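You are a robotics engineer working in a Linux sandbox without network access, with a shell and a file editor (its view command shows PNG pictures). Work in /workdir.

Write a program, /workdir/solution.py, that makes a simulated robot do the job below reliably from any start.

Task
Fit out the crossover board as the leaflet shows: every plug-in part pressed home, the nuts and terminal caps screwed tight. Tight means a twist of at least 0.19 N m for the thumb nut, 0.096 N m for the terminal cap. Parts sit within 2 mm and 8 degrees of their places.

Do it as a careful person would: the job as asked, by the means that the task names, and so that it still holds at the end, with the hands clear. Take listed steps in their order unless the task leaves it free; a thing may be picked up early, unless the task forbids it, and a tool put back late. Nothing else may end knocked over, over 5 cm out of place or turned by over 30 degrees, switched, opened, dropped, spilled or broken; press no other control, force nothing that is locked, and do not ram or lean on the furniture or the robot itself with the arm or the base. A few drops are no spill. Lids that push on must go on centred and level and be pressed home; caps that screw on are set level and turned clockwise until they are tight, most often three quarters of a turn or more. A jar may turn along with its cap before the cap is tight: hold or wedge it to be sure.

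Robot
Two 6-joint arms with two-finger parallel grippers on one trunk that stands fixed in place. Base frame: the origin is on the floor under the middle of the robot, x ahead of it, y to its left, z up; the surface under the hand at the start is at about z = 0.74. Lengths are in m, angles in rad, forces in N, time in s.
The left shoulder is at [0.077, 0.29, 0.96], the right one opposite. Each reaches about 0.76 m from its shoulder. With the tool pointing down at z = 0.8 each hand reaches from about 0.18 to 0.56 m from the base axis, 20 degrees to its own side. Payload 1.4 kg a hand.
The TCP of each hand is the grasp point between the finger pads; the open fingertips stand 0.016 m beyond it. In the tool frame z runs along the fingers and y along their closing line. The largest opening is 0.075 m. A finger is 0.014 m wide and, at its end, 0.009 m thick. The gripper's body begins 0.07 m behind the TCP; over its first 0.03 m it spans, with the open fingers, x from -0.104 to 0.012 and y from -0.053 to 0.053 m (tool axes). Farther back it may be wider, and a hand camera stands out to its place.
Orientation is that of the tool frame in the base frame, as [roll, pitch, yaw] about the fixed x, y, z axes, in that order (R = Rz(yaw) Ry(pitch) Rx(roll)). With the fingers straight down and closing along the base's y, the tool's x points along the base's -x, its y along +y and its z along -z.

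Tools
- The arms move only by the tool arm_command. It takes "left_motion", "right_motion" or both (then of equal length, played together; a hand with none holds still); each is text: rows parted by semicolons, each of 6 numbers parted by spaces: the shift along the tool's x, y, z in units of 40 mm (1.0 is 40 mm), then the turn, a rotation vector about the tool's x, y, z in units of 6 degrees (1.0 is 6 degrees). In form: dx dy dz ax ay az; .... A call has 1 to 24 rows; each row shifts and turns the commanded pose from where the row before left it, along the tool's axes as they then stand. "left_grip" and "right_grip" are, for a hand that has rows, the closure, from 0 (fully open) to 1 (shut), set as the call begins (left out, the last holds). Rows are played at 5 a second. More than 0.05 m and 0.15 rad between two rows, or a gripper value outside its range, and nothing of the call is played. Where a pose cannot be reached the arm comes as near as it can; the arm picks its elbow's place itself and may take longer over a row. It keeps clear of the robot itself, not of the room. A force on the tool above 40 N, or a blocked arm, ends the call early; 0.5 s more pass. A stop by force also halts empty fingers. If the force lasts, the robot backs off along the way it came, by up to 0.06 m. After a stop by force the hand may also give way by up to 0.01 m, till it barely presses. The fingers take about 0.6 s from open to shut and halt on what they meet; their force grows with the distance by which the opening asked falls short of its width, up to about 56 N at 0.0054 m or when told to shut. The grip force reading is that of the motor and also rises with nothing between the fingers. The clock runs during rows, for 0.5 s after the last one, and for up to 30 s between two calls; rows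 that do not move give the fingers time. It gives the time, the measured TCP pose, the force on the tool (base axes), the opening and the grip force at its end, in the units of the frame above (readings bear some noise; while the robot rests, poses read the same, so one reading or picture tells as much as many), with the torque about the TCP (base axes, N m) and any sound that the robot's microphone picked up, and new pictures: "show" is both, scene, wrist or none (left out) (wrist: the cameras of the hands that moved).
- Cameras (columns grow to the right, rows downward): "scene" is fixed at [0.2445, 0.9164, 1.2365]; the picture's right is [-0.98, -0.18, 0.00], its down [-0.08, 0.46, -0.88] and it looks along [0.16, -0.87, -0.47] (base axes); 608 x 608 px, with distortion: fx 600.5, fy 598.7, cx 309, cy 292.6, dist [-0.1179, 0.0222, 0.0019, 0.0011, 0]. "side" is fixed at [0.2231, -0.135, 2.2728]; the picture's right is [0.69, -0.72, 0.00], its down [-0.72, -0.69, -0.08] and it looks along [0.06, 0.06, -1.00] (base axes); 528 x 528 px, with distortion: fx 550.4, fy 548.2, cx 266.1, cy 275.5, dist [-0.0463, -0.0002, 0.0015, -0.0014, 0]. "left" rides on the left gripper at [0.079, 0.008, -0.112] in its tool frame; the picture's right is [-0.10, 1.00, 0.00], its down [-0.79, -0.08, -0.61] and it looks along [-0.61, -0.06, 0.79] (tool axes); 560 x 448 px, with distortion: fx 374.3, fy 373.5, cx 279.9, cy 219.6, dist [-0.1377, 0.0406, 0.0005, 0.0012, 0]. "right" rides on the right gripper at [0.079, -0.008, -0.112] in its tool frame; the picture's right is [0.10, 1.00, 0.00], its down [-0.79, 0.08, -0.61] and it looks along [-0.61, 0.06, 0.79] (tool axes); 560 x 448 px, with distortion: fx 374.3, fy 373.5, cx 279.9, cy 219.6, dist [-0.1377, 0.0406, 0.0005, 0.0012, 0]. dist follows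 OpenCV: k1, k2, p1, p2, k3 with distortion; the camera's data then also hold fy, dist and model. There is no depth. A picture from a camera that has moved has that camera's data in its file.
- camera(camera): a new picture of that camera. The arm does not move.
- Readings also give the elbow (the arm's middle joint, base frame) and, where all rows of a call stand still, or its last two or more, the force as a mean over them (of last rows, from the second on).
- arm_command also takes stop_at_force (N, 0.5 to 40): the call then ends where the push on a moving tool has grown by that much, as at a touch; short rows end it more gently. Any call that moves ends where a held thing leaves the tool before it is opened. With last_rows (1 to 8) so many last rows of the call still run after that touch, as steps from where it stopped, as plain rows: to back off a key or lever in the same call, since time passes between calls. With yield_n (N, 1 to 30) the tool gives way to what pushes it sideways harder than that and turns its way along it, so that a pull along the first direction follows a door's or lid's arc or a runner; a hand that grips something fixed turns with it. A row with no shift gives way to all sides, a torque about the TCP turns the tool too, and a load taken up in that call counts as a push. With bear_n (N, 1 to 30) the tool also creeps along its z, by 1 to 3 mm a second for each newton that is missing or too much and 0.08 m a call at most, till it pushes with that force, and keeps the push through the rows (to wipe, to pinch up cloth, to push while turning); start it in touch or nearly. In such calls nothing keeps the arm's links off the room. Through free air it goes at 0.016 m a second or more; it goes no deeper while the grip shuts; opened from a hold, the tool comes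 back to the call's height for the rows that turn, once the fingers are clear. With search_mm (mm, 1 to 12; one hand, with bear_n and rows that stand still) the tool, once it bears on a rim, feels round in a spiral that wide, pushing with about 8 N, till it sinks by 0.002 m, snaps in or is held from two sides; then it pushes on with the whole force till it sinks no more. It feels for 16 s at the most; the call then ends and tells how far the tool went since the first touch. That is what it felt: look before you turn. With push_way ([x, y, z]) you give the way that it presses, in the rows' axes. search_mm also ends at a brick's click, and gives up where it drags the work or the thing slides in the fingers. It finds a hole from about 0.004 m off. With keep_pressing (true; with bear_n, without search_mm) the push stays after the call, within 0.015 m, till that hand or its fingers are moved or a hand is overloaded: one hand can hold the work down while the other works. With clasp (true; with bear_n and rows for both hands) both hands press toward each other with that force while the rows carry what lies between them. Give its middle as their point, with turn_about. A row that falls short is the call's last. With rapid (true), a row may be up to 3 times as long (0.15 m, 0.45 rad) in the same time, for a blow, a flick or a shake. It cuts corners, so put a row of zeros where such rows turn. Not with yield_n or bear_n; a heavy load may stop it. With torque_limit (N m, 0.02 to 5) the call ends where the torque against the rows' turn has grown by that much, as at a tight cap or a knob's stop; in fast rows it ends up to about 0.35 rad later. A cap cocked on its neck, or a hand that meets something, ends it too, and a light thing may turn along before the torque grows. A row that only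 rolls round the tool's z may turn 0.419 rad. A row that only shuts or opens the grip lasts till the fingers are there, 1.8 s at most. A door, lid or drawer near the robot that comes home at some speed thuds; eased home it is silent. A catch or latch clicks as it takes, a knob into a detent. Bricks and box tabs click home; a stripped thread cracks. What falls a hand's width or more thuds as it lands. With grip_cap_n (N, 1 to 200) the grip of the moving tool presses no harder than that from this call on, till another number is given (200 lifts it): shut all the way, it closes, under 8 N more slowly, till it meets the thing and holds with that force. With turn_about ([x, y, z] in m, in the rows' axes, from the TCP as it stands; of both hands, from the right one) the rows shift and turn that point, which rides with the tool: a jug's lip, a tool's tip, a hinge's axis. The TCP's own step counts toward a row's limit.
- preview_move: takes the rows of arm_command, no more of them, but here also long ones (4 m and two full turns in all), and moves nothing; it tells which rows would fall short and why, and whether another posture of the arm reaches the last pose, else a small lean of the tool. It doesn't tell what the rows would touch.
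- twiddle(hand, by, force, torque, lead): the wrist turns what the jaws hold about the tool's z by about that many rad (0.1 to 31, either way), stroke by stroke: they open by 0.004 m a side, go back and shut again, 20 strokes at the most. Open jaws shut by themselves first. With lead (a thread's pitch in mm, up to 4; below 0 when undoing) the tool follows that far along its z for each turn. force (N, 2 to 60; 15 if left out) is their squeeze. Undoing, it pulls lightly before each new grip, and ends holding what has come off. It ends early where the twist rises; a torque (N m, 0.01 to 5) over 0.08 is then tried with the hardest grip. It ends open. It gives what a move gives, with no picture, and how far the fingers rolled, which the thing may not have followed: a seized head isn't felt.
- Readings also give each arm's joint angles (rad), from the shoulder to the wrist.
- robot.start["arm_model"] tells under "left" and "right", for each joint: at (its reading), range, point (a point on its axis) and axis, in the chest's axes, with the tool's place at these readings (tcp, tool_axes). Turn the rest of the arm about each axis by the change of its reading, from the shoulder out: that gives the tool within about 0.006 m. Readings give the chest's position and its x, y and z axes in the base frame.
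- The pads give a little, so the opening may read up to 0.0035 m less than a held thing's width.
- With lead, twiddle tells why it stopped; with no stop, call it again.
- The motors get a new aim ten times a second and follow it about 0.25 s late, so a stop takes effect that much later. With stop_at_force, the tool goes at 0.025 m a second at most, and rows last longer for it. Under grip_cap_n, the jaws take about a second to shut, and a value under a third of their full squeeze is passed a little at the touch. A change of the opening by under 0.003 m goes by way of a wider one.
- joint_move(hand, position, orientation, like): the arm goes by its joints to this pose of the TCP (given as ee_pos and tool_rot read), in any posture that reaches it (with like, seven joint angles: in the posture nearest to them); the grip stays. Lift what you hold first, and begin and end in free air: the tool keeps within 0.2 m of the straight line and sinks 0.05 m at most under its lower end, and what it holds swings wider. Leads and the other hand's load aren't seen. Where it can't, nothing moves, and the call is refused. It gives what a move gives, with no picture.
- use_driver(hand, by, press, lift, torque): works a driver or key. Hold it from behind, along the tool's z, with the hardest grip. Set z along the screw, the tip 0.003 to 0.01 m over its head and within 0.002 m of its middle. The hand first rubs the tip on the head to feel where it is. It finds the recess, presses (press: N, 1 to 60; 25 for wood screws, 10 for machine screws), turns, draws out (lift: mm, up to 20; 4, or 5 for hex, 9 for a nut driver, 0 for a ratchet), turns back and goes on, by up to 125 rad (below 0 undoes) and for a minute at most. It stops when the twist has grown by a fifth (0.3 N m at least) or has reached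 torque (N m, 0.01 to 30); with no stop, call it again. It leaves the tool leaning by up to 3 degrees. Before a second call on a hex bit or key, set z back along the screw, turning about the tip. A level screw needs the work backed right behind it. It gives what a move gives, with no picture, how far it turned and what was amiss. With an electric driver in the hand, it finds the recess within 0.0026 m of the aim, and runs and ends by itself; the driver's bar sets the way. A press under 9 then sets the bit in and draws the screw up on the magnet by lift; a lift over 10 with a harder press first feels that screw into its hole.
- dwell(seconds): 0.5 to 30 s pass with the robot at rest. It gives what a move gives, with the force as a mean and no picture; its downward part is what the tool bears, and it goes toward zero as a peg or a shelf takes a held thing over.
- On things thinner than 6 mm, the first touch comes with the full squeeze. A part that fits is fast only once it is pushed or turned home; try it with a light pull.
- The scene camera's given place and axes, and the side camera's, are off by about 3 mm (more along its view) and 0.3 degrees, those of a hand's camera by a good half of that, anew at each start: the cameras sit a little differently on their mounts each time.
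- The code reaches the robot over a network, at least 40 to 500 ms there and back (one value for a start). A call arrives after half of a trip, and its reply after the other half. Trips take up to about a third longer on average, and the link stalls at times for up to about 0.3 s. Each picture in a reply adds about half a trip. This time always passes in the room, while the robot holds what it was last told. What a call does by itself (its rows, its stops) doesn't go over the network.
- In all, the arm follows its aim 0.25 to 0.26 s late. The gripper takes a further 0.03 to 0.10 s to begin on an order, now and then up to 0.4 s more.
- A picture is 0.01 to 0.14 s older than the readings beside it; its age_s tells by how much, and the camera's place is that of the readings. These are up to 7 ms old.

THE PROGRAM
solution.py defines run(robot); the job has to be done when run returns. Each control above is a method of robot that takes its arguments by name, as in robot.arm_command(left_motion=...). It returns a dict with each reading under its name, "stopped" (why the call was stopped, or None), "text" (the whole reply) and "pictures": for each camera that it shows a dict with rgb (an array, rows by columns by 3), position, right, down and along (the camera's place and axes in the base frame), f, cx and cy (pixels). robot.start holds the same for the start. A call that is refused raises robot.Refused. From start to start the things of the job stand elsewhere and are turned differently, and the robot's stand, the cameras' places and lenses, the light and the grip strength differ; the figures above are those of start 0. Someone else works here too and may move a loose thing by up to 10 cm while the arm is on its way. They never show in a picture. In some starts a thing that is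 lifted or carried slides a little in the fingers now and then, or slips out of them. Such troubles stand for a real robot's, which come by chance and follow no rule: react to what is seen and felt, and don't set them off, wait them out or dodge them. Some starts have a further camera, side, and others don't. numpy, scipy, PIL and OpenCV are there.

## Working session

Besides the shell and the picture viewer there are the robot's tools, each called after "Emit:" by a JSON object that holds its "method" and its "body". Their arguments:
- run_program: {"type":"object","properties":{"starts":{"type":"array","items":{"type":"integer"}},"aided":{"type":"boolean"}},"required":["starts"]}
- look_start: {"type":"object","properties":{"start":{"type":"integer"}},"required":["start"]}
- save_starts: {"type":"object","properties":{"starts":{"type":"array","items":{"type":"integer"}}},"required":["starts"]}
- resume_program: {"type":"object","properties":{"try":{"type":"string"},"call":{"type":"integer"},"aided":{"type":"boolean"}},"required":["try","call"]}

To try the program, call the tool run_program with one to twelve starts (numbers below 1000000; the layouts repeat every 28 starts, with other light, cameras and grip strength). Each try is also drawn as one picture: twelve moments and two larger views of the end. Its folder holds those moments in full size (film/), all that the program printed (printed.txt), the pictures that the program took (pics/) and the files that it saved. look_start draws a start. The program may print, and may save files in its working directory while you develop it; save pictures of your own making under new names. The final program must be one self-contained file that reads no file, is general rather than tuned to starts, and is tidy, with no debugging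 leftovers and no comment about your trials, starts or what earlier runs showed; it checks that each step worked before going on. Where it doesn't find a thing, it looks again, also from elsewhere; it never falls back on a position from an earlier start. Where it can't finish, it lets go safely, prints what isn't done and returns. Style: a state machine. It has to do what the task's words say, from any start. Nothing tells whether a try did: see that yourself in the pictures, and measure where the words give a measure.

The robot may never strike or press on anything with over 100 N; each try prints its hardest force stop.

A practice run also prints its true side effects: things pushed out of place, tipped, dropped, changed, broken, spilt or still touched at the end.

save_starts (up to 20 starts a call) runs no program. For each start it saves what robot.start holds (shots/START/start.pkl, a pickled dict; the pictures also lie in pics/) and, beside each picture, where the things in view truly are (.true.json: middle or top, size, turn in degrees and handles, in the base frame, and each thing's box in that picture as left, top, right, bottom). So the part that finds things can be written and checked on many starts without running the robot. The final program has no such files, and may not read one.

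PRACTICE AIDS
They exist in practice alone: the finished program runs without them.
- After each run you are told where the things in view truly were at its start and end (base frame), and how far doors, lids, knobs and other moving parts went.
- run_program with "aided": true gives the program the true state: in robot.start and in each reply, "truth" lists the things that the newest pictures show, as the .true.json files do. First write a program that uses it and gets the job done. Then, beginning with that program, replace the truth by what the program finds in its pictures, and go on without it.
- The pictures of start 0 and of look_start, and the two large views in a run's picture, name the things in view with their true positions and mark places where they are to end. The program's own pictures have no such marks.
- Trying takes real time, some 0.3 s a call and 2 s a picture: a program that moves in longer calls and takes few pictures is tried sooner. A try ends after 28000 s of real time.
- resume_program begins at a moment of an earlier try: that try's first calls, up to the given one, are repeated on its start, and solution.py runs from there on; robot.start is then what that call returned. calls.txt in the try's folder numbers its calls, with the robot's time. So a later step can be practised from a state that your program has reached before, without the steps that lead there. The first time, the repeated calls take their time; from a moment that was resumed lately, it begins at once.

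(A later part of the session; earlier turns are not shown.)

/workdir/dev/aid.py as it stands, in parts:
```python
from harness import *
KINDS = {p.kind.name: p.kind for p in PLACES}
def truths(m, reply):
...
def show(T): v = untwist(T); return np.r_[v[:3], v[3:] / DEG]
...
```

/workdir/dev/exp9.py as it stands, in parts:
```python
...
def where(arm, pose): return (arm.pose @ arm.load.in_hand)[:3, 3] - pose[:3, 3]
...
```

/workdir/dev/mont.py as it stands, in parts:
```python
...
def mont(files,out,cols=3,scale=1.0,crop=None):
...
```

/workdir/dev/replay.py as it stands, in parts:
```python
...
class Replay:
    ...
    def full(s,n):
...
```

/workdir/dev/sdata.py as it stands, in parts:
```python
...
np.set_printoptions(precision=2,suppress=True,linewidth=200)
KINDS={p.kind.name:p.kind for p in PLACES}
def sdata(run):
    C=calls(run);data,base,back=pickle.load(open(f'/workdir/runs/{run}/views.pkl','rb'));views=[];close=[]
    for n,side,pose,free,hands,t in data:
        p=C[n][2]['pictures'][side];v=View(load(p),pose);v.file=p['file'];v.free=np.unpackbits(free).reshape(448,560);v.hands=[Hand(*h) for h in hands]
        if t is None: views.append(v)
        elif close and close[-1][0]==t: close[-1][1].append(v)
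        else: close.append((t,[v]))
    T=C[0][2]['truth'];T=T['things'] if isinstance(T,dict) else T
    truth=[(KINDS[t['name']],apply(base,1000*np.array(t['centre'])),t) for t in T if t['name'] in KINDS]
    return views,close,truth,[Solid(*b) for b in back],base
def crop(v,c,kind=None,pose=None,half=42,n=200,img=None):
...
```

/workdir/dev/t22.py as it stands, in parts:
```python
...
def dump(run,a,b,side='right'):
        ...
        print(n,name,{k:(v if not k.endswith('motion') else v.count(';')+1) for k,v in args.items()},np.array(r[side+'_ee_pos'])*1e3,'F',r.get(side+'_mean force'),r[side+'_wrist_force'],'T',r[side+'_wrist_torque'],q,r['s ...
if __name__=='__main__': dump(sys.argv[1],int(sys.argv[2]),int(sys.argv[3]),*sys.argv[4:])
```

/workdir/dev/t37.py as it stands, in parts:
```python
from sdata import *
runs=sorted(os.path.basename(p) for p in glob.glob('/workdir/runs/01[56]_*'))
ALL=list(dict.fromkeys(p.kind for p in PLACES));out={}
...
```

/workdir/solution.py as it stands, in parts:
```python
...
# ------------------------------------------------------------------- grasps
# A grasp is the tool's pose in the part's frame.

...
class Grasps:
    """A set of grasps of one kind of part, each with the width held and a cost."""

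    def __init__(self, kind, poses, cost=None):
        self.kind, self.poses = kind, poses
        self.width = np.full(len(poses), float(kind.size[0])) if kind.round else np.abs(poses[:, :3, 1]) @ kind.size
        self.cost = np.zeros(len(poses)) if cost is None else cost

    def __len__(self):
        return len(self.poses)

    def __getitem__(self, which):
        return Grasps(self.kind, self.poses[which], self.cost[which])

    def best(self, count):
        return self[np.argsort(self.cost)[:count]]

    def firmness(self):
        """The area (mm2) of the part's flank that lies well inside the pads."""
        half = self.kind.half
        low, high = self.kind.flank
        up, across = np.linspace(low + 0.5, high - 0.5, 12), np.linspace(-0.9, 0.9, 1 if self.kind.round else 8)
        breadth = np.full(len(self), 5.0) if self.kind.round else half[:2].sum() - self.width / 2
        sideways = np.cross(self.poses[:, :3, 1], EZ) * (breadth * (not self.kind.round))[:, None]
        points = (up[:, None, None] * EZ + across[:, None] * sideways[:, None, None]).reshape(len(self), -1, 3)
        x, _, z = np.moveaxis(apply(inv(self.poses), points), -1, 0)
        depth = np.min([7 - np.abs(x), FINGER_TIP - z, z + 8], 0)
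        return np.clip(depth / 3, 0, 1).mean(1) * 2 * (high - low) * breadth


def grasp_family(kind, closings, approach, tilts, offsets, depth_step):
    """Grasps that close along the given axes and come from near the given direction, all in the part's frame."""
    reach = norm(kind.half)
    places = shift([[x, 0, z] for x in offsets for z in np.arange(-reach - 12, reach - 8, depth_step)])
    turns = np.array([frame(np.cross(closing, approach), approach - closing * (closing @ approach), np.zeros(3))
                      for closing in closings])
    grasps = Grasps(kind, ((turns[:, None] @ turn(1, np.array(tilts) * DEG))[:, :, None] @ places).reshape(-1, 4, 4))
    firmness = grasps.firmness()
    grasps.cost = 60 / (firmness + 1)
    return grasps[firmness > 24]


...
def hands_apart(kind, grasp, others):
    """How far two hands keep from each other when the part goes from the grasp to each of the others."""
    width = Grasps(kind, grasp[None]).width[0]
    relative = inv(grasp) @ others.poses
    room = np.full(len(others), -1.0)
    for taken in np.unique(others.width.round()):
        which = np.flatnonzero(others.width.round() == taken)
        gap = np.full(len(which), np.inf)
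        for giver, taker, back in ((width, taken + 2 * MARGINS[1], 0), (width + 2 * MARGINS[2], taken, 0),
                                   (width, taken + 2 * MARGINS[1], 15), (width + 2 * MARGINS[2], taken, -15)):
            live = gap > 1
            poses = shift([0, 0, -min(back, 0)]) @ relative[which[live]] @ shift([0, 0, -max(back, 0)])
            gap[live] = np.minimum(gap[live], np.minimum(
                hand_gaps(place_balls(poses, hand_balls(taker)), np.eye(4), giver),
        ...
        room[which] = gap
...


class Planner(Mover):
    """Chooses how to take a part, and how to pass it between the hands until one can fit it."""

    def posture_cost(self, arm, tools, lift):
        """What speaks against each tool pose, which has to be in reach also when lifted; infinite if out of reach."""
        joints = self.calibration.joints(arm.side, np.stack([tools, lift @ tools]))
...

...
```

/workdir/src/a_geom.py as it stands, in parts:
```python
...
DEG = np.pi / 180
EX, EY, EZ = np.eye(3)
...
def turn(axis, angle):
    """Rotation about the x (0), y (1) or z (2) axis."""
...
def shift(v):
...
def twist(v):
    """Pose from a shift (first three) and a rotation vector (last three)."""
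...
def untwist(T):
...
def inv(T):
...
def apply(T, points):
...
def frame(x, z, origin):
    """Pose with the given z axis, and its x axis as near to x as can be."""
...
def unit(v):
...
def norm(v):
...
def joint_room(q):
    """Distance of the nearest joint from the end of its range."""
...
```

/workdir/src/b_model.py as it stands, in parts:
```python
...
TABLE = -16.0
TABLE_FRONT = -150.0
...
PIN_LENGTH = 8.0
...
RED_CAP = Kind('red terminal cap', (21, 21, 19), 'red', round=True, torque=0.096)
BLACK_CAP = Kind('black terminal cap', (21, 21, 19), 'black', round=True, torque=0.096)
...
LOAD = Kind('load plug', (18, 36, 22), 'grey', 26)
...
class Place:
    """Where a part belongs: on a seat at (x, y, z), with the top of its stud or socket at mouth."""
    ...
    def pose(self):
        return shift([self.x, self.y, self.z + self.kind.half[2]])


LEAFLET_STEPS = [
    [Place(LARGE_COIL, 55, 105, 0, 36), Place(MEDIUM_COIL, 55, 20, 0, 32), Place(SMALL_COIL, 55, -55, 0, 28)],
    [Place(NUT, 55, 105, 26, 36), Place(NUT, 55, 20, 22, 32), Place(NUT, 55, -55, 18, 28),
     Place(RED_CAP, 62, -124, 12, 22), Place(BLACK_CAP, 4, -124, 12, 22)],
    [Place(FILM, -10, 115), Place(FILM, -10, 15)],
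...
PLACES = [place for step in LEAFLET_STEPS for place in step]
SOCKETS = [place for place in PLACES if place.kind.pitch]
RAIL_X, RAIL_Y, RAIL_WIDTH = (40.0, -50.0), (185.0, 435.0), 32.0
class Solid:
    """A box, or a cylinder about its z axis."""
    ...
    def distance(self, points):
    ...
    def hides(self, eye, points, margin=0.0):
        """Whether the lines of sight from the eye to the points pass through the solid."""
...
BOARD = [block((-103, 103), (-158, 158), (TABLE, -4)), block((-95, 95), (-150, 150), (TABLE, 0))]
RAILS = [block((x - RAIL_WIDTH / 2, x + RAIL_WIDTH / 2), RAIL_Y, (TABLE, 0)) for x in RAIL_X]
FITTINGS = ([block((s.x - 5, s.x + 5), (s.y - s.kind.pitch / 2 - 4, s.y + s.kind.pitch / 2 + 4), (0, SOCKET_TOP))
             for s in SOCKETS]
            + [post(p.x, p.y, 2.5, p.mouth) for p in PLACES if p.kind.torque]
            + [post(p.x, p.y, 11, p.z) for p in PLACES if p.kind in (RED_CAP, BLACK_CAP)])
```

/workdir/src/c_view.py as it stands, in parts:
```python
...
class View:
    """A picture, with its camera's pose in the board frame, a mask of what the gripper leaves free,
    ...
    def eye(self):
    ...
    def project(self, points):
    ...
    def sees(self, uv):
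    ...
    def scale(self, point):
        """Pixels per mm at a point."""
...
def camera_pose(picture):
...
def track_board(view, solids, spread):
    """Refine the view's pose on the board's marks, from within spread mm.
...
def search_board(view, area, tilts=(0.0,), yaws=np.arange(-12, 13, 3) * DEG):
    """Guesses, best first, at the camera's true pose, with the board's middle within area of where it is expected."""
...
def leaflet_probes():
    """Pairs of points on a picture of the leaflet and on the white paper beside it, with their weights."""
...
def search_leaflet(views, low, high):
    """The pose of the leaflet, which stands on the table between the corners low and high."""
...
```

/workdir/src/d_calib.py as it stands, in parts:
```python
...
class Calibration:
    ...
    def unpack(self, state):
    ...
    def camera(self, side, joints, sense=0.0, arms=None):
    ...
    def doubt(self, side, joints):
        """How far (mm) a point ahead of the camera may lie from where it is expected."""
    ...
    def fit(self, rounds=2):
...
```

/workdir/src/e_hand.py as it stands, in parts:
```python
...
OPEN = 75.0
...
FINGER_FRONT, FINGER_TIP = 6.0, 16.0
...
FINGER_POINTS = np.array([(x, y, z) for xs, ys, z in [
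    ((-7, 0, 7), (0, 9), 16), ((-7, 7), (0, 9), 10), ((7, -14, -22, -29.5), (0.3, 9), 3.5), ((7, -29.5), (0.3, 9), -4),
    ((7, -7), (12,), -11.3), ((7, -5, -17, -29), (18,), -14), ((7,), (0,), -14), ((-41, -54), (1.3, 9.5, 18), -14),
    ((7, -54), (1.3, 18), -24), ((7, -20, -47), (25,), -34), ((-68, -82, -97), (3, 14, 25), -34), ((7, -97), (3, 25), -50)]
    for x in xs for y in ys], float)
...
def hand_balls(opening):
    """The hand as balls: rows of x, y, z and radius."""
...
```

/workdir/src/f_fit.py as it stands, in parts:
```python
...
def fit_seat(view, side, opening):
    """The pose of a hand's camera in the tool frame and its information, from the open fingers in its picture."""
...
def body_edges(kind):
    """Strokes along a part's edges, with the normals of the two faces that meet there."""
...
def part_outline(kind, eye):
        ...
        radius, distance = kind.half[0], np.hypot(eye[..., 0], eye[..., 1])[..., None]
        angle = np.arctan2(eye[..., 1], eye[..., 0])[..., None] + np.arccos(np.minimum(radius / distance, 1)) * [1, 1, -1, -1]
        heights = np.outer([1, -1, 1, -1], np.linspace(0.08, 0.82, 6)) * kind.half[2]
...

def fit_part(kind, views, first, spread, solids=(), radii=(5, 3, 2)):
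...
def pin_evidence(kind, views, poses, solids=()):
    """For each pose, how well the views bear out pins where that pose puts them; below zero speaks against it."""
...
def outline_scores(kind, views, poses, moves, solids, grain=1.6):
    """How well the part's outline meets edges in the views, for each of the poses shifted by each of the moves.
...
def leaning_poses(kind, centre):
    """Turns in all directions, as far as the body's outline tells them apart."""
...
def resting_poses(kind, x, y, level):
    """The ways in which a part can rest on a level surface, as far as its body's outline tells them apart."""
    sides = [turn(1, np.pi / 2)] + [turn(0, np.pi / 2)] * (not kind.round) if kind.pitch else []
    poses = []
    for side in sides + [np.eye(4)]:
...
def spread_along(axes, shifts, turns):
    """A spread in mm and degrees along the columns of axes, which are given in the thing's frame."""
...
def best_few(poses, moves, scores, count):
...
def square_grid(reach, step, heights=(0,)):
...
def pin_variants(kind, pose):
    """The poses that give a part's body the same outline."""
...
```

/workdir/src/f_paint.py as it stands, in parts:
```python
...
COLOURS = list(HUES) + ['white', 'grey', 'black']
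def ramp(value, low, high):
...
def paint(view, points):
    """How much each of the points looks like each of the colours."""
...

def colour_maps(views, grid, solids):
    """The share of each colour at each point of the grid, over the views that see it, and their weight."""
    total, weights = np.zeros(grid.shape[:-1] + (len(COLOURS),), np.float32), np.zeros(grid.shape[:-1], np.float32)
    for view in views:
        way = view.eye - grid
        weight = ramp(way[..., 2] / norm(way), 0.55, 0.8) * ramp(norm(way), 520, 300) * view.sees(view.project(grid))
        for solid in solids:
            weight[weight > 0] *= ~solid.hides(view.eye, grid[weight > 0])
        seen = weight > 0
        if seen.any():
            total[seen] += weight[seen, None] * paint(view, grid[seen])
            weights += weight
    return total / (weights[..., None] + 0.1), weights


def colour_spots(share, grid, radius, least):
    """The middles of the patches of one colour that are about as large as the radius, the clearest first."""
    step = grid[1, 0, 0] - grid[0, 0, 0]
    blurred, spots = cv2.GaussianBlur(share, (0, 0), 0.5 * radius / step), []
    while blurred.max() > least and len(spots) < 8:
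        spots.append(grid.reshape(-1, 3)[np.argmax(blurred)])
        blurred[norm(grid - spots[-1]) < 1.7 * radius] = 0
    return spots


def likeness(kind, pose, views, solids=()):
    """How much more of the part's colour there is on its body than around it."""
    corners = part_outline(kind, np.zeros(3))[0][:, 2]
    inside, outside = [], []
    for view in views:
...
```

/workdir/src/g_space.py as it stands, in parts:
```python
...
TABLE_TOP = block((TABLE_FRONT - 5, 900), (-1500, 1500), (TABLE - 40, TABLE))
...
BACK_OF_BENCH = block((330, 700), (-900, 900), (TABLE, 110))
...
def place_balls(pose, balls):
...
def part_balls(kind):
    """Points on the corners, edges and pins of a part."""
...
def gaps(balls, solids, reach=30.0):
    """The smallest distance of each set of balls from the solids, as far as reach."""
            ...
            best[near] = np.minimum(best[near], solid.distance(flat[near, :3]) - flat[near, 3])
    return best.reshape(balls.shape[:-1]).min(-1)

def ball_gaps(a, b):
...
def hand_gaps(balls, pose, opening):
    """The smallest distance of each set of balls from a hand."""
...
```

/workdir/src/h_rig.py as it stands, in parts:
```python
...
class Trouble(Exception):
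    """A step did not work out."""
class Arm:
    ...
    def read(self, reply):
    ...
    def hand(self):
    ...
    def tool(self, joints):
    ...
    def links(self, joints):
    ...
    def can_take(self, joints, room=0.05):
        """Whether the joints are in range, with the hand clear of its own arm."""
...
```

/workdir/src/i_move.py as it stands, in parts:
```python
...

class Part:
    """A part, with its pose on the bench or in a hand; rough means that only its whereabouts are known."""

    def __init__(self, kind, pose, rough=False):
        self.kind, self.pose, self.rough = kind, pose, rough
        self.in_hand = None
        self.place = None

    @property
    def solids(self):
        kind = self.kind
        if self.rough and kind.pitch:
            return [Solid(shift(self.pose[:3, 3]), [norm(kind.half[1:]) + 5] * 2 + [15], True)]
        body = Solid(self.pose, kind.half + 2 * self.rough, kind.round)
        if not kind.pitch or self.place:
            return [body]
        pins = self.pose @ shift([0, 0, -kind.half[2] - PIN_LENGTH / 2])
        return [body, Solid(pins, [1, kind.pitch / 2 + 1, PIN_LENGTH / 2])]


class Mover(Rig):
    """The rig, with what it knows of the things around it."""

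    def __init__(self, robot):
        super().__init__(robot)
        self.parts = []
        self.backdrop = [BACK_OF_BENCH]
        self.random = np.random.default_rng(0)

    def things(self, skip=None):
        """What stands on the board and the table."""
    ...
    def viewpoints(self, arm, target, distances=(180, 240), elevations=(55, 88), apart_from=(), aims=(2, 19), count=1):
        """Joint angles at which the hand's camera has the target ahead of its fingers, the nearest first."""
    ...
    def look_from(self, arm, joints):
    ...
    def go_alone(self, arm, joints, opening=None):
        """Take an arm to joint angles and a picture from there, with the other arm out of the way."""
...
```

```bash
cd /workdir; cp -r src /tmp/src_bak1; cat > src/j_grasp.py <<'E'
from i_move import *
import heapq


# ------------------------------------------------------------------- grasps
# A grasp is the tool's pose in the part's frame.

APPROACH = 42.0
MARGINS = (7.0, 4.5, 3.0)
PASSING_COST = 4.0


class Grasps:
    """A set of grasps of one kind of part, each with the width held and a cost."""

    def __init__(self, kind, poses, cost=None):
        self.kind, self.poses = kind, poses
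        self.width = np.full(len(poses), float(kind.size[0])) if kind.round else np.abs(poses[:, :3, 1]) @ kind.size
        self.cost = np.zeros(len(poses)) if cost is None else cost

    def __len__(self):
        return len(self.poses)

    def __getitem__(self, which):
        return Grasps(self.kind, self.poses[which], self.cost[which])

    def plus(self, cost):
        """The grasps that stay possible when a further cost is added, the cheapest first."""
        total = self.cost + cost
        return Grasps(self.kind, self.poses, total)[np.argsort(total)[:np.isfinite(total).sum()]]

    def firmness(self):
        """The area (mm2) of the part's flank that lies well inside the pads."""
        half = self.kind.half
        low, high = self.kind.flank
        up, across = np.linspace(low + 0.5, high - 0.5, 12), np.linspace(-0.9, 0.9, 1 if self.kind.round else 8)
        breadth = np.full(len(self), 5.0) if self.kind.round else half[:2].sum() - self.width / 2
        sideways = np.cross(self.poses[:, :3, 1], EZ) * (breadth * (not self.kind.round))[:, None]
        points = (up[:, None, None] * EZ + across[:, None] * sideways[:, None, None]).reshape(len(self), -1, 3)
        x, _, z = np.moveaxis(apply(inv(self.poses), points), -1, 0)
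        depth = np.min([7 - np.abs(x), FINGER_TIP - z, z + 8], 0)
        return np.clip(depth / 3, 0, 1).mean(1) * 2 * (high - low) * breadth

    def tip_heights(self):
        """How far the fingers stay above the part's bottom."""
        return apply(self.poses, FINGER_POINTS)[..., 2].min(1) + self.kind.half[2]

    def varied(self, count):
        """The cheapest few for each direction of the tool and each height of the fingertips on a plug-in part."""
        heights = np.round((self.poses[:, 2, 3] + FINGER_TIP * self.poses[:, 2, 2]) / 3) * bool(self.kind.pitch)
        return self.first_of(np.c_[np.round(self.poses[:, :3, 1:3].reshape(-1, 6), 2), heights], count)

    def first_of(self, keys, count=1):
        """The cheapest few for each row of keys, the cheapest first."""
        group = np.unique(keys + 0.0, axis=0, return_inverse=True)[1].ravel()
        order = np.lexsort((self.cost, group))
        return self[order[np.arange(len(order)) - np.searchsorted(group[order], group[order]) < count]].plus(0)


def grasp_family(kind, closings, approach, tilts, offsets, depth_step):
    """Grasps that close along the given axes and come from near the given direction, all in the part's frame."""
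    reach = norm(kind.half)
    places = shift([[x, 0, z] for x in offsets for z in np.arange(-reach - 12, reach - 8, depth_step)])
    turns = np.array([frame(np.cross(closing, approach), approach - closing * (closing @ approach), np.zeros(3))
                      for closing in closings])
    grasps = Grasps(kind, ((turns[:, None] @ turn(1, np.array(tilts) * DEG))[:, :, None] @ places).reshape(-1, 4, 4))
    firmness = grasps.firmness()
    return grasps.plus(np.where(firmness > 24, 60 / (firmness + 1), np.inf))


def closing_axes(kind, count=12):
    angles = np.arange(count if kind.round else 4) * 2 * np.pi / (count if kind.round else 4)
    return np.stack([np.cos(angles), np.sin(angles), 0 * angles], -1)


def from_above(grasps):
    """Those grasps that leave the foot of an upright part free, and bear on its middle."""
    heights, middle = grasps.tip_heights(), apply(grasps.poses, np.array([[0, 0, 8.0]]))[:, 0, :2]
    return grasps.plus(np.where(heights > 2.4, ramp(heights, 4.5, 2) + 0.01 * norm(middle) ** 2, np.inf))


@lru_cache(None)
def head_grasps(kind):
    """Grasps with which a part may be fitted; for a part without pins, all close along its y."""
    closings, offsets = (closing_axes(kind), (-4, 0, 4)) if kind.pitch else ([EY], (0,))
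    return from_above(grasp_family(kind, closings, -EZ, (-35, -25, -12, 0, 12, 25, 35), offsets, 1.0)).varied(1)


@lru_cache(None)
def passing_grasps(kind):
    """Grasps from the sides and from below, for a hand that holds a part only until the other takes it back."""
    families = [grasp_family(kind, closing_axes(kind, 8), -EZ, tilts, offsets, 1.5)
                for tilts, offsets in (((90, 270), np.array([1.5, 4.5]) - kind.half[2]), ((180,), (0,)))]
    poses, cost = (np.concatenate([getattr(family, name) for family in families]) for name in ('poses', 'cost'))
    return Grasps(kind, poses, cost).plus(0.02 * np.sum(poses[:, :3, 2] * poses[:, :3, 3], -1) + 0.5).varied(1)


def hands_apart(kind, grasp, others):
    """How far two hands keep from each other when the part goes from the grasp to each of the others."""
    width = Grasps(kind, grasp[None]).width[0]
    relative = inv(grasp) @ others.poses
    room = np.full(len(others), -1.0)
    for taken in np.unique(others.width.round()):
        which = np.flatnonzero(others.width.round() == taken)
        gap = np.full(len(which), np.inf)
        for giver, taker, back in ((width, taken + 2 * MARGINS[1], 0), (width + 2 * MARGINS[2], taken, 0),
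                                   (width, taken + 2 * MARGINS[1], 15), (width + 2 * MARGINS[2], taken, -15)):
            live = gap > 1
            poses = shift([0, 0, -min(back, 0)]) @ relative[which[live]] @ shift([0, 0, -max(back, 0)])
            gap[live] = np.minimum(gap[live], np.minimum(
                hand_gaps(place_balls(poses, hand_balls(taker)), np.eye(4), giver),
                hand_gaps(place_balls(inv(poses), hand_balls(giver)), np.eye(4), taker)))
        room[which] = gap
    return room


def takers(kind, grasp, choices):
    """Those of the choices with which the other hand can take a part over from the grasp."""
    choices = choices[choices.poses[:, :3, 2] @ grasp[:3, 2] < 0.45]
    room = hands_apart(kind, grasp, choices)
    choices = choices.plus(np.where(room > 1.8, 4 / np.maximum(room, 1), np.inf))
    return choices.first_of(np.round(choices.poses[:, :3, 1:3].reshape(-1, 6), 2))


class Planner(Mover):
    """Chooses how to take a part, and how to pass it between the hands until one can fit it."""

    def posture_cost(self, arm, tools, lift):
        """What speaks against each tool pose, which has to be in reach also when lifted; infinite if out of reach."""
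        joints = self.calibration.joints(arm.side, np.stack([tools, shift([0, 0, lift]) @ tools]))
        fine = (joint_room(joints).min(0) > 0.04) & (tools[:, 2, 2] < -0.6)
        fine[fine] = arm.can_take(joints[0, fine], 0.04)
        cost = 0.04 / np.maximum(joint_room(joints).min(0), 0.01) + 2.5 * ramp(joints[0, :, 2], 0.85, 0.4)
        return np.where(fine, cost + 5 * (1 + tools[:, 2, 2]), np.inf)

    def room_cost(self, arm, tools, openings, skip=None):
        """What speaks against the room that the hand has on its way in; only the fingertips may go down to the table."""
        obstacles, room = self.obstacles(skip), np.full(len(tools), 8.0)
        balls = hand_balls(0) + np.multiply.outer(np.minimum(openings, OPEN), hand_balls(1) - hand_balls(0))
        balls[..., 3] += np.clip(0.08 * (6 - balls[..., 2]), 0, 6)
        for back in (0, 8, 20):
            live = np.flatnonzero(room > 1)
            there = np.concatenate([apply(tools[live] @ shift([0, 0, -back]), balls[live, :, :3]), balls[live, :, 3:]], -1)
            room[live] = np.min([room[live], gaps(there, obstacles[1:], 8.0), 5 * gaps(there, obstacles[:1], 2.0)], 0)
        live = np.flatnonzero(room > 1)
        room[live] *= gaps(arm.links(self.calibration.joints(arm.side, tools[live]))[:, 1:], obstacles) > 8
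        return np.where(room > 1, 1.5 / np.maximum(room, 1), np.inf)

    def stand_cost(self, arm, tools, openings, lift, skip=None):
        cost = self.posture_cost(arm, tools, lift)
        live = np.isfinite(cost)
        cost[live] += self.room_cost(arm, tools[live], np.broadcast_to(openings, cost.shape)[live], skip)
        return cost

    def margins(self, arm, part, grasps):
        """How much wider than the part the fingers may be on each side (zero if not at all), and the cost of that."""
        margin, cost = np.zeros(len(grasps)), np.full(len(grasps), np.inf)
        for each in MARGINS:
            todo = np.flatnonzero(margin == 0)
            cost[todo] = self.room_cost(arm, part.pose @ grasps.poses[todo], grasps.width[todo] + 2 * each, part) + 3 / each
            margin[todo[np.isfinite(cost[todo])]] = each
        return margin, cost

    def pick_grasps(self, arm, part):
        kind, down = part.kind, -part.pose[2, :3]
        if kind.round and abs(down[2]) < 0.8:
            closings = np.outer([1, -1], unit(np.cross(down, EZ)))
        else:
            closings = [axis for axis in closing_axes(kind, 24) if abs(axis @ down) < 0.75]
        offsets = range(-12, 13, 3) if len(closings) < 5 else (0,)
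        grasps = grasp_family(kind, closings, down, range(-40, 41, 10), offsets, 1.0)
        if part.upright and not kind.pitch:
            grasps = from_above(grasps)
        tips = apply(part.pose @ grasps.poses, np.array([[-7, 0, FINGER_TIP], [7, 0, FINGER_TIP]]))
        grasps = grasps[tips[..., 2].min(1) > TABLE + 0.5]
        grasps = grasps.plus(self.posture_cost(arm, part.pose @ grasps.poses, 30)).varied(4 if kind.pitch else 2)[:600]
        return grasps.plus(self.margins(arm, part, grasps)[1])

    def fitting(self, arm, place, grasps):
        """For each grasp: the cost of fitting a part with it, the part's pose for that, and how far it can be screwed."""
        kind = place.kind
        turns = np.arange(0, 360, 180 if kind.pitch else 7.5) * DEG
        poses = place.pose @ turn(2, turns)
        tools = (poses @ grasps.poses[:, None]).reshape(-1, 4, 4)
        openings = np.repeat(grasps.width, len(turns)) + 2 * MARGINS[0 if kind.torque else 2]
        cost = self.stand_cost(arm, tools, openings, place.lift + 15).reshape(len(grasps), len(turns))
        spans = np.zeros(cost.shape)
        if kind.torque:
            free = np.array([np.roll(np.isfinite(cost), steps, 1) for steps in range(1, 28)])
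            spans = np.cumprod(free, 0).sum(0) * turns[1]
            cost = np.where(spans > 0.7, cost + 8 / np.maximum(spans, 0.7), np.inf)
        best = np.arange(len(grasps)), cost.argmin(1)
        return cost[best], poses[best[1]], spans[best]

    def fitting_grasps(self, arm, place):
        grasps = head_grasps(place.kind)
        grasps = grasps.plus(self.fitting(arm, place, grasps)[0])[:200]
        if place.kind.pitch:
            return grasps
        poses = turn(2, np.arange(0, 360, 30) * DEG) @ grasps.poses[:, None]
        return Grasps(place.kind, poses.reshape(-1, 4, 4), np.repeat(grasps.cost, 12))

    def direct_grasps(self, arm, place, grasps):
        """Those of the grasps with which the arm can go on to fit the part itself."""
        grasps = grasps[grasps.poses[:, 2, 2] < -0.6]
        if not place.kind.pitch:
            grasps = grasps.first_of(np.round(grasps.poses[:, 2], 1))
        grasps = grasps[:80]
        return grasps.plus(self.fitting(arm, place, grasps)[0])

    def meetings(self, giver, grasp, taken, back=APPROACH):
        """Joint angles at which the giver offers a part in mid-air, and at which the other hand waits, back mm short of
        its pose taken; that may be a stack of poses to choose from."""
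        taker = self.other(giver)
        middle = self.calibration.arms['base'][1, 3]
        spots = self.random.uniform([-70, middle - 130, 75], [70, middle + 130, 230], (6000, 3))
        parts = twist(np.c_[spots, Rotation.random(6000, self.random).as_rotvec()])
        tools = np.stack([parts @ grasp, parts @ taken])
        tools = tools[:, np.all(tools[..., 2, 2] < 0.35, 0)]
        cost, stands = 0.002 * tools[0, :, 2, 3], []
        for arm, poses in zip((giver, taker), tools):
            joints = self.calibration.joints(arm.side, np.stack([poses, poses @ shift([0, 0, -back])]))
            room = joint_room(joints).min(0)
            cost += np.where(room > 0.08, 0.08 / np.maximum(room, 0.08) + 0.15 * norm(joints[0] - arm.joints), np.inf)
            stands.append(joints)
        order = np.argsort(cost)[:min(np.isfinite(cost).sum(), 48)]
        for best in np.split(order, [6, 18]):
            (give, leave), (take, wait) = stands[0][:, best], stands[1][:, best]
            fine = giver.can_take(give) & taker.can_take(take) & (ball_gaps(giver.links(give), taker.links(take)) > 20)
            for arm, joints in ((giver, give), (giver, leave), (taker, take), (taker, wait)):
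                fine &= self.room(arm, joints) > 20
            fine &= hand_gaps(giver.links(give), taker.tool(take), 40) > 15
            fine &= hand_gaps(taker.links(take), giver.tool(give), 40) > 15
            yield from zip(give[fine], wait[fine])

    def plan_way(self, place, starts, most=3):
        """The cheapest chain of (arm, grasp) from one of the arms' start grasps to a grasp that fits the part, with
        most handovers at most, and its cost."""
        kind, queue = place.kind, []
        finals = {arm: self.fitting_grasps(arm, place) for arm in self.arms} if most else {}
        least = {arm: grasps.cost.min(initial=np.inf) for arm, grasps in finals.items()}

        def add(cost, way, arm, grasps, done):
            ahead = 0 if done else 2.5 + min(PASSING_COST + least[self.other(arm)], 2 * PASSING_COST + 2.5 + least[arm])
            for grasp, more in zip(grasps.poses, grasps.cost):
                if np.isfinite(ahead):
                    heapq.heappush(queue, (cost + more + ahead, self.random.random(), cost + more, way + [(arm, grasp)], done))

        for arm, grasps in starts.items():
            add(0, [], arm, self.direct_grasps(arm, place, grasps)[:1], True)
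            if most:
                add(0, [], arm, grasps.varied(1)[:60], False)
        for _ in range(150):
            if not queue:
                break
            *_, cost, way, done = heapq.heappop(queue)
            arm, grasp = way[-1]
            if done and all(any(self.meetings(a, g, h)) for (a, g), (_, h) in zip(way, way[1:])):
                return way, cost
            if not done:
                taker = self.other(arm)
                add(cost + PASSING_COST, way, taker, takers(kind, grasp, finals[taker])[:3], True)
                if len(way) < most:
                    add(cost + PASSING_COST, way, taker, takers(kind, grasp, passing_grasps(kind))[:4], False)
        return None, np.inf

    def free_places(self, arm, part, goal):
        """Poses in which the arm can lay its part on the open table, those with room and near the goal first."""
        kind, grasp = part.kind, inv(part.in_hand)
        spots = np.stack(np.meshgrid(np.arange(TABLE_FRONT + 20, 230, 12), np.arange(-500, 540, 12), TABLE + 8), -1).reshape(-1, 3)
        radius = kind.half[0] if kind.round and not kind.pitch else norm(kind.half[1:]) + 4
        room = gaps(np.c_[spots, np.full(len(spots), radius)][:, None], self.obstacles()[2:], 35)
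        room = np.minimum(room, 3 * (spots[:, 0] - TABLE_FRONT - radius) + 10)
        cost = np.where(room > 5, 30 / np.maximum(room, 5) + 0.015 * norm((spots - goal)[:, :2]), np.inf)
        sides = [(np.eye(4), 6 * bool(kind.pitch)), (turn(0, np.pi), 5)]
        sides += [(turn(1, np.pi / 2) @ turn(2, roll), 4 * (not kind.pitch) + 3 * (abs(np.sin(roll)) > 0.5 and not kind.round))
                  for roll in np.arange(0, 360, 15 if kind.round else 90) * DEG]
        sides = [(shift([0, 0, -8 - apply(side, part_balls(kind)[:, :3])[:, 2].min()]) @ side, extra)
                 for side, extra in sides if (side @ grasp)[2, 2] < -0.6]
        for _ in range(40 * bool(sides)):
            spot = spots[np.argmin(cost)]
            if not np.isfinite(cost.min()):
                return
            cost[norm(spots - spot) < 20] = np.inf
            poses = np.concatenate([shift(spot) @ turn(2, np.arange(0, 360, 15) * DEG) @ side for side, _ in sides])
            against = self.stand_cost(arm, shift([0, 0, 1.5]) @ poses @ grasp, arm.opening + 2 * MARGINS[2], 30)
            against += np.repeat([extra for _, extra in sides], 24)
            if against.min() < np.inf:
                yield poses[np.argmin(against)]
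E
python - <<'E'
p='/workdir/src/b_model.py'; s=open(p).read()
s=s.replace('''        return shift([self.x, self.y, self.z + self.kind.half[2]])
''','''        return shift([self.x, self.y, self.z + self.kind.half[2]])

    @property
    def lift(self):
        """How far above its seat the part rests when it misses its stud or socket."""
        return self.mouth - self.z + PIN_LENGTH * bool(self.kind.pitch)
''')
s=s.replace("Place(RED_CAP, 62, -124, 12, 22), Place(BLACK_CAP, 4, -124, 12, 22)","Place(RED_CAP, 62, -124, 12, 21), Place(BLACK_CAP, 4, -124, 12, 21)")
s=s.replace("SOCKETS = [","KINDS = list(dict.fromkeys(place.kind for place in PLACES))\nSOCKETS = [")
open(p,'w').write(s)
p='/workdir/src/f_fit.py'; s=open(p).read()
s=s.replace("np.minimum(radius / distance, 1)","radius / np.maximum(distance, radius)")
s=s.replace('''    sides = [turn(1, np.pi / 2)] + [turn(0, np.pi / 2)] * (not kind.round) if kind.pitch else []
''','''    sides = [turn(1, np.pi / 2)] + [turn(0, np.pi / 2)] * (not kind.round)
''')
open(p,'w').write(s)
p='/workdir/src/g_space.py'; s=open(p).read()
s=s.replace("    return best.reshape(balls.shape[:-1]).min(-1)","    return best.reshape(balls.shape[:-1]).min(-1, initial=reach)")
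open(p,'w').write(s)
p='/workdir/src/i_move.py'; s=open(p).read()
a=s.index('class Part:'); b=s.index('class Mover')
s=s[:a]+'''class Part:
    """A part, with its pose on the bench or in a hand.

    The score tells how well pictures bear the pose out; rough means that only its whereabouts are known."""

    def __init__(self, kind, pose, score=0.0, rough=False):
        self.kind, self.pose, self.score, self.rough = kind, pose, score, rough
        self.pins_known = False
        self.in_hand = None
        self.place = None

    @property
    def upright(self):
        return self.pose[2, 2] > 0.9

    @property
    def solids(self):
        kind = self.kind
        if self.rough:
            return [Solid(shift(self.pose[:3, 3]), [norm(kind.half[1:]) + 3] * 2 + [kind.half.max() + 5], True)]
        body = Solid(self.pose, kind.half, kind.round)
        if not kind.pitch or self.place:
            return [body]
        pins = self.pose @ shift([0, 0, -kind.half[2] - PIN_LENGTH / 2])
        return [body, Solid(pins, [1, kind.pitch / 2 + 1, PIN_LENGTH / 2])]


'''+s[b:]
open(p,'w').write(s)
p='/workdir/src/f_paint.py'; s=open(p).read()
a=s.index('def colour_maps'); b=s.index('def likeness')
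s=s[:a]+'''def colour_maps(views, grid, solids):
    """How much of each colour the views show at each point of the grid, and how well they show the point at all."""
    total, weights = np.zeros(grid.shape[:-1] + (len(COLOURS),), np.float32), np.zeros(grid.shape[:-1], np.float32)
    for view in views:
        way = view.eye - grid
        weight = ramp(way[..., 2] / norm(way), 0.55, 0.8) * ramp(norm(way), 520, 300) * view.sees(view.project(grid))
        for solid in solids:
            near = (weight > 0) & np.all(np.abs(grid - solid.centre)[..., :2] < solid.extent[:2] + 3 * solid.extent[2] + 12, -1)
            weight[near] *= ~solid.hides(view.eye, grid[near], 2.5)
        seen = weight > 0
        if seen.any():
            total[seen] += weight[seen, None] * paint(view, grid[seen])
            weights += weight
    return total, weights


def colour_spots(kind, total, weights, grid, count):
    """The middles of the patches that have the part's colour and about its size, the clearest first."""
    radius = kind.half[1:].mean() if kind.pitch else kind.half[0]
    amount, weight = (cv2.GaussianBlur(image, (0, 0), 0.5 * radius / (grid[1, 0, 0] - grid[0, 0, 0]))
                      for image in (total[..., COLOURS.index(kind.colour)].copy(), weights))
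    share, spots = amount / (weight + 0.15) * (weights > 0.05), []
    while share.max() > 0.25 and len(spots) < count:
        spots.append(grid.reshape(-1, 3)[np.argmax(share)])
        share[norm(grid - spots[-1]) < 1.8 * radius] = 0
    return spots


'''+s[b:]
open(p,'w').write(s)
E
cat > src/k_see.py <<'E'
from j_grasp import *


# ------------------------------------------------------------------- looking

BENCH = np.array([[TABLE_FRONT + 4, -560], [285, 580]])


class Looker(Planner):
    """Finds the board, the leaflet and the parts, and measures them."""

    def __init__(self, robot):
        super().__init__(robot)
        self.leaflet = None

    def find_leaflet(self, views, margin):
        """Take the leaflet for an obstacle, which reaches margin mm beyond what the views suggest."""
        picture = self.robot.start['pictures']['scene']
        low, high = np.array([(50, -340), (380, 340)])
        if self.leaflet is not None:
            low, high = np.maximum(low, self.leaflet[:2, 3] - 130), np.minimum(high, self.leaflet[:2, 3] + 130)
            points = apply(self.leaflet, leaflet_probes()[0][:, 0])
            views = sorted(views, key=lambda view: -view.sees(view.project(points)).sum())[:8]
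        self.leaflet = search_leaflet([View(picture, self.calibration.arms['base'] @ camera_pose(picture))] + views, low, high)
        self.backdrop = [BACK_OF_BENCH, Solid(self.leaflet @ shift([57, 0, 140]), [62 + margin / 4, 216 + margin, 165])]

    def seat_cameras(self):
        for arm in self.arms:
            view = self.view(arm, self.robot.start['pictures'][arm.side])
            seat, support, information = fit_seat(view, arm.side, arm.opening)
            if support > 0.4:
                self.calibration.seats[arm.side] = (seat, np.linalg.cholesky(information).T)
        self.calibration.fit()

    def lock_on(self, arm):
        """Search a view from high above for the board, and take it as the arm's first sighting."""
        calibration, views = self.calibration, []
        for _ in range(6):
            for joints in self.viewpoints(arm, np.zeros(3), (300, 350), (55, 85), views, (8, 16)):
                views.append(self.view(arm, self.picture(arm.side, self.go_alone(arm, joints))))
                view, fits = views[-1], []
                area = min(3 * calibration.doubt(arm.side, arm.joints), 130)
                for view.pose in search_board(view, area, np.array([-5, -2.5, 0, 2.5, 5]) * DEG)[:4]:
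                    fits.append(track_board(view, FITTINGS, 8) or (None, None, 0))
                view.pose, information, good = max(fits, key=lambda fit: fit[2])[:3]
                if good >= 40:
                    calibration.add(arm.side, arm.joints, arm.sense, view.pose, information)
                    calibration.fit(4)
                    return view
                view.pose = arm.pose @ arm.mount
        raise Trouble('the board is not to be found')

    def calibrate(self, arm, count):
        """Look at the board in the postures about which the least is known."""
        views = []
        for _ in range(count):
            target = np.array([0, self.random.uniform(-70, 70), 0])
            choices = self.viewpoints(arm, target, (190, 260), (50, 88), count=40)
            if choices:
                doubts = np.array([self.calibration.doubt(arm.side, joints) for joints in choices])
                views.append(self.look_from(arm, choices[np.argmin(np.abs(doubts - 4))]))
        return views

    def find_board(self):
        self.seat_cameras()
        self.find_leaflet([], 80)
        views = []
        for arm in self.arms:
            views.append(self.lock_on(arm))
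            self.find_leaflet(views, 60)
            views += self.calibrate(arm, 5)
        return views

    def nearer_arm(self, point):
        return min(self.arms, key=lambda arm: norm(self.calibration.arms[arm.side]['origin'][:3, 3] - point))

    def survey(self, area, views=()):
        """Add views until each spot of an area of the table has been seen from two sides."""
        spots = np.stack(np.meshgrid(*map(np.arange, area[0] + 5, area[1], (25, 25)), TABLE + 8), -1).reshape(-1, 3)
        spots = spots[gaps(np.c_[spots, np.zeros(len(spots))][:, None], self.backdrop) > 10]
        views, lens = list(views), {arm: self.view(arm, self.robot.start['pictures'][arm.side]) for arm in self.arms}

        def shows(view):
            return view.sees(view.project(spots)) & (norm(spots - view.eye) < 430) & (unit(view.eye - spots)[:, 2] > 0.68)

        wanted = np.maximum(2 - sum((shows(view) for view in views), np.zeros(len(spots))), 0)
        for _ in range(26):
            if np.sum(wanted ** 2) <= 0.015 * len(spots):
                break
            side = spots[np.argmax(wanted * (2000 + spots[:, 1])), 1]
            targets = self.random.choice(spots, 3, p=unit(wanted * np.exp((spots[:, 1] - side).clip(None, 0) / 120)) ** 2)
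            options = []
            for target in targets:
                arm = self.nearer_arm(target)
                for joints in self.viewpoints(arm, target, (250, 340), (55, 88), aims=(0, 14), count=8):
                    lens[arm].pose = self.calibration.camera(arm.side, joints)
                    fresh = min([norm(view.eye - lens[arm].eye) for view in views] + [80]) / 80
                    options.append((fresh * shows(lens[arm]) @ wanted ** 2, arm, joints))
            gain, arm, joints = max(options, key=lambda option: option[0], default=(0, None, None))
            if gain:
                views.append(self.look_from(arm, joints))
                wanted = np.maximum(wanted - shows(views[-1]), 0)
            else:
                wanted[norm(spots[:, None] - targets).min(1) < 40] = 0
        return views

    def take_stock(self, area, views):
        """Replace what is known of the loose parts in an area of the table by what the views show."""
        x, y = np.meshgrid(*map(np.arange, area[0], area[1], (3.0, 3.0)), indexing='ij')
        grid = np.stack([x, y, np.where((np.abs(x) < 95) & (np.abs(y) < 150), 8, -6)], -1)
        loose = [part for part in self.parts if not part.place and part.in_hand is None]
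        self.parts = [part for part in self.parts if part not in loose]
        wanted = {kind: sum(place.kind is kind for place in PLACES) - sum(part.kind is kind for part in self.parts) for kind in KINDS}
        total, weights = colour_maps(views, grid, self.backdrop[1:] + self.things())
        found = [self.sight(kind, spot, views) for kind in KINDS if wanted[kind]
                 for spot in colour_spots(kind, total, weights, grid, wanted[kind] + 4)]
        for part in loose:
            if not np.all((part.pose[:2, 3] > area[0] + 10) & (part.pose[:2, 3] < area[1] - 10)):
                found.append(part)
        for part in sorted(filter(None, found), key=lambda part: (part.kind is LOAD, -part.score)):
            others = [each.solids[0] for each in self.parts if each.in_hand is None and not each.rough]
            crowded = (gaps(np.r_[part.pose[:3, 3], 0][None], others) < min(part.kind.half) - 2.5
                       or any(norm(each.pose[:2, 3] - part.pose[:2, 3]) < 16 for each in self.parts if each.rough))
            if wanted[part.kind] and not crowded:
                wanted[part.kind] -= 1
                self.parts.append(part)

    def sight(self, kind, spot, views):
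        """The part near the spot, as the two best views show it, if it is there."""
        ring, solids = spot + norm(kind.half) * np.array([EX, EY, -EX, -EY]), BOARD + RAILS + self.things()
        merits = [view.sees(view.project(ring)).mean() ** 2 * view.scale(spot) * unit(view.eye - spot)[2] ** 2 for view in views]
        views, fits = [views[k] for k in np.argsort(merits)[::-1][:2] if merits[k] > 0.2], []
        for view in views:
            pose, support = self.fit_resting(kind, [view], spot, 9, solids, 2)
            fits.append((support, likeness(kind, pose, [view], solids), pose))
        if not fits:
            return None
        support, colour = np.mean([fit[:2] for fit in fits], 0)
        part = Part(kind, max(fits, key=lambda fit: fit[0])[2], support + colour, support < 0.64)
        self.find_pins(part, views, solids)
        return part if support > 0.3 and colour > 0.15 and part.score > 0.62 else None

    @staticmethod
    def fit_resting(kind, views, spot, reach, solids, count):
        """The best fit to the views of a part that rests on the table, the board or a rail, and its support."""
        x, y = spot[:2]
        edge = gaps(np.array([[x, y, -1, 0]]), BOARD + RAILS)
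        levels = [TABLE] * bool(edge > -0.5 or max(abs(x) - 90, abs(y) - 145) > 0) + [0] * bool(edge < reach)
        poses = np.concatenate([resting_poses(kind, x, y, level) for level in levels])
        moves = square_grid(reach, 1.5, (-1.5, 1.5) if len(views) > 1 else (0,))
        scores = outline_scores(kind, views, poses, moves, solids)
        if not kind.pitch:
            scores *= 0.85 + 0.15 * poses[:, 2, 2:3]
        fits = [fit_part(kind, views, pose, spread_along(inv(pose), [5, 5, 2], [1, 1, 8]), solids, (4, 3, 2))[:2]
                for pose in best_few(poses, moves, scores, count)]
        return max(fits, key=lambda fit: fit[1])

    @staticmethod
    def fit_leaning(kind, views, spot, solids):
        """The best fit to the views of a part in any attitude, and its support."""
        poses, moves = leaning_poses(kind, spot), square_grid(10, 2, np.arange(-8, 15, 2))
        fits = [fit_part(kind, views, pose, spread_along(np.eye(4), [4] * 3, [10] * 3), solids, (6, 4, 3, 2))[:2]
                for pose in best_few(poses, moves, outline_scores(kind, views, poses, moves, solids, 1.0), 10)]
        corners = np.c_[body_edges(kind)[0][:, -1], np.zeros(len(body_edges(kind)[0]))]
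        sunk = [-gaps(place_balls(pose, corners), [TABLE_TOP] + BOARD + RAILS) for pose, _ in fits]
        return max(((pose, support - 0.04 * max(depth - 2, 0)) for (pose, support), depth in zip(fits, sunk)), key=lambda fit: fit[1])

    @staticmethod
    def find_pins(part, views, solids):
        """Turn the part's pose so that it has its pins where the views show them; a part without pins is taken top up."""
        variants = pin_variants(part.kind, part.pose)
        if part.kind.pitch:
            evidence = pin_evidence(part.kind, views, variants, solids)
            part.pose = variants[np.argmax(evidence)]
            rivals = variants[:, :3, 2] @ part.pose[:3, 2] < 0.5
            part.pins_known = evidence.max() > max(evidence[rivals].max() + 4, 1.5) and not part.kind.round
        elif part.pose[2, 2] < -0.5:
            part.pose = variants[-1]

    def measure(self, part, views, leaning):
        """Fit a loose part to close views, and tell whether they bear it out."""
        kind, solids, spot = part.kind, BOARD + RAILS + self.things(part), part.pose[:3, 3]
        solids = [solid for solid in solids if solid.distance(spot) > 2 or solid in BOARD + RAILS]
        pose, support = self.fit_resting(kind, views, spot, 12, solids, 5)
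        if leaning:
            other, better = self.fit_leaning(kind, views, spot, solids)
            pose, support = (other, better) if better > support + 0.04 else (pose, support)
        colour = likeness(kind, pose, views, solids)
        if support < 0.42 or colour < (0.12 if kind.colour == 'grey' else 0.25):
            return False
        part.pose, part.score, part.rough = pose, support + colour, support < 0.68 and not leaning
        self.find_pins(part, views, solids)
        return True

    def inspect(self, part):
        """Look at a loose part from close by; returns whether it is there, and the views."""
        arm, views, there = self.nearer_arm(part.pose[:3, 3]), [], False
        for count in (2, 1):
            for _ in range(count):
                views += [self.look_from(arm, joints) for joints in self.viewpoints(arm, part.pose[:3, 3], apart_from=views)]
            there = bool(views) and self.measure(part, views, count == 1)
            propped = gaps(place_balls(part.pose, part_balls(part.kind)), BOARD + RAILS + self.things(part)) < 3
            if there and not (part.rough or propped):
                break
        for other in self.parts:
            if there and other.rough and norm(other.pose[:3, 3] - part.pose[:3, 3]) < 70:
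                self.measure(other, views, True)
        return there, views
E
cd dev; sed -i 's/^KINDS={p.kind.name/NAMED={p.kind.name/; s/KINDS\[t/NAMED[t/g; s/in KINDS\]/in NAMED]/' sdata.py; sed -i "s/^KINDS = {p.kind.name/NAMED = {p.kind.name/; s/KINDS\[t/NAMED[t/g; s/in KINDS\]/in NAMED]/" aid.py
cat > t39.py <<'E'
from sdata import *
from replay import Replay
runs=sys.argv[1:] or sorted(os.path.basename(p) for p in glob.glob('/workdir/runs/01[56]_*'))
def setup(r):
    views,close,truth,back,base=sdata(r)
    if r.endswith('51'): views=views[1:]
    m=Looker(Replay(r));c=m.calibration;c.state[:4]=(untwist(inv(base))[[0,1,2,5]]-c.USUAL[:4])/c.SPREAD[:4];c.arms=c.unpack(c.state)
    return m,views,close,truth
if __name__=='__main__':
  ims=[]
  for r in runs:
    m,views,close,truth=setup(r);t=time.time()
    m.find_leaflet([],80);l0=m.leaflet[:2,3];m.find_leaflet(views[:1],60);l1=m.leaflet[:2,3];m.find_leaflet(views,0);t1=time.time()
    m.take_stock(BENCH,views);t2=time.time()
    for t_,vs in close:
        cands=[p for p in m.parts if p.kind.name==t_['name']]
        if cands:
            p=min(cands,key=lambda p:norm(vs[0].project(p.pose[:3,3])-[280,170]));ok=m.measure(p,vs,True)
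            if not ok: print('  not confirmed',p.kind.name)
    print(r,l0,l1,m.leaflet[:2,3],f'{t1-t:.1f} {t2-t1:.1f}',len(m.parts),[(p.kind.name[:6],round(p.score,2)) for p in m.parts if p.rough or p.score<1.1])
    for p in sorted(m.parts,key=lambda p:KINDS.index(p.kind)):
        c=p.pose[:3,3];ring=c+22*np.array([EX,EY,-EX,-EY]);v=max(views,key=lambda v:v.sees(v.project(ring)).mean()**2*v.scale(c)*unit(v.eye-c)[2]**2)
        ims.append(crop(v,c,p.kind,p.pose,n=80,half=34))
    ims+=[np.zeros((80,80,3),np.uint8)]*(18-len(m.parts))
    pickle.dump((m.leaflet,[(p.kind.name,p.pose,p.score,p.rough) for p in m.parts]),open(f'/tmp/stock_{r}.pkl','wb'))
  mont(ims,'t.png',18)
E
python t39.py
```

```text
  not confirmed load plug
015_start0 [233.2  91.2] [230.4  96.4] [227.6 105.6] 2.6 17.2 18 [('medium', np.float64(1.39)), ('load p', np.float64(0.77))]
015_start13 [217.2 -72.8] [214.4 -59.6] [203.6 -46.4] 2.5 15.3 18 [('medium', np.float64(1.52)), ('cement', np.float64(1.36)), ('box ca', np.float64(1.24)), ('load p', np.float64(1.06))]
  not confirmed load plug
  not confirmed cement resistor
016_start1 [ 233.2 -112.8] [ 222.4 -123.6] [ 219.6 -122.4] 2.1 15.5 18 [('cement', np.float64(1.43)), ('cement', np.float64(1.08)), ('load p', np.float64(0.7))]
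016_start10 [241.2 -64.8] [242.4 -63.6] [231.6 -18.4] 2.3 14.7 17 [('box ca', np.float64(1.5)), ('tweete', np.float64(1.47)), ('medium', np.float64(1.19)), ('load p', np.float64(1.0))]
016_start17 [241.2  11.2] [230.4 -11.6] [227.6 -22.4] 2.4 16.5 17 [('load p', np.float64(0.88))]
  not confirmed load plug
016_start20 [273.2  31.2] [270.4  28.4] [243.6 -10.4] 2.1 13.5 18 [('black ', np.float64(1.06)), ('load p', np.float64(0.81))]
016_start24 [257.2 -32.8] [242.4 -15.6] [231.6   1.6] 2.0 16.3 18 [('medium', np.float64(1.36))]
  not confirmed load plug
  not confirmed cement resistor
016_start27 [197.2 -68.8] [198.4 -63.6] [223.6 -62.4] 2.2 12.3 18 [('cement', np.float64(1.04)), ('cement', np.float64(0.87)), ('large ', np.float64(0.84)), ('load p', np.float64(1.12))]
  not confirmed cement resistor
016_start4 [281.2  -4.8] [270.4  -7.6] [239.6 -42.4] 2.1 12.6 16 [('cement', np.float64(1.15)), ('large ', np.float64(0.93))]
016_start51 [133.2  31.2] [145.2  64.4] [137.2   1.6] 1.6 11.3 17 []
```

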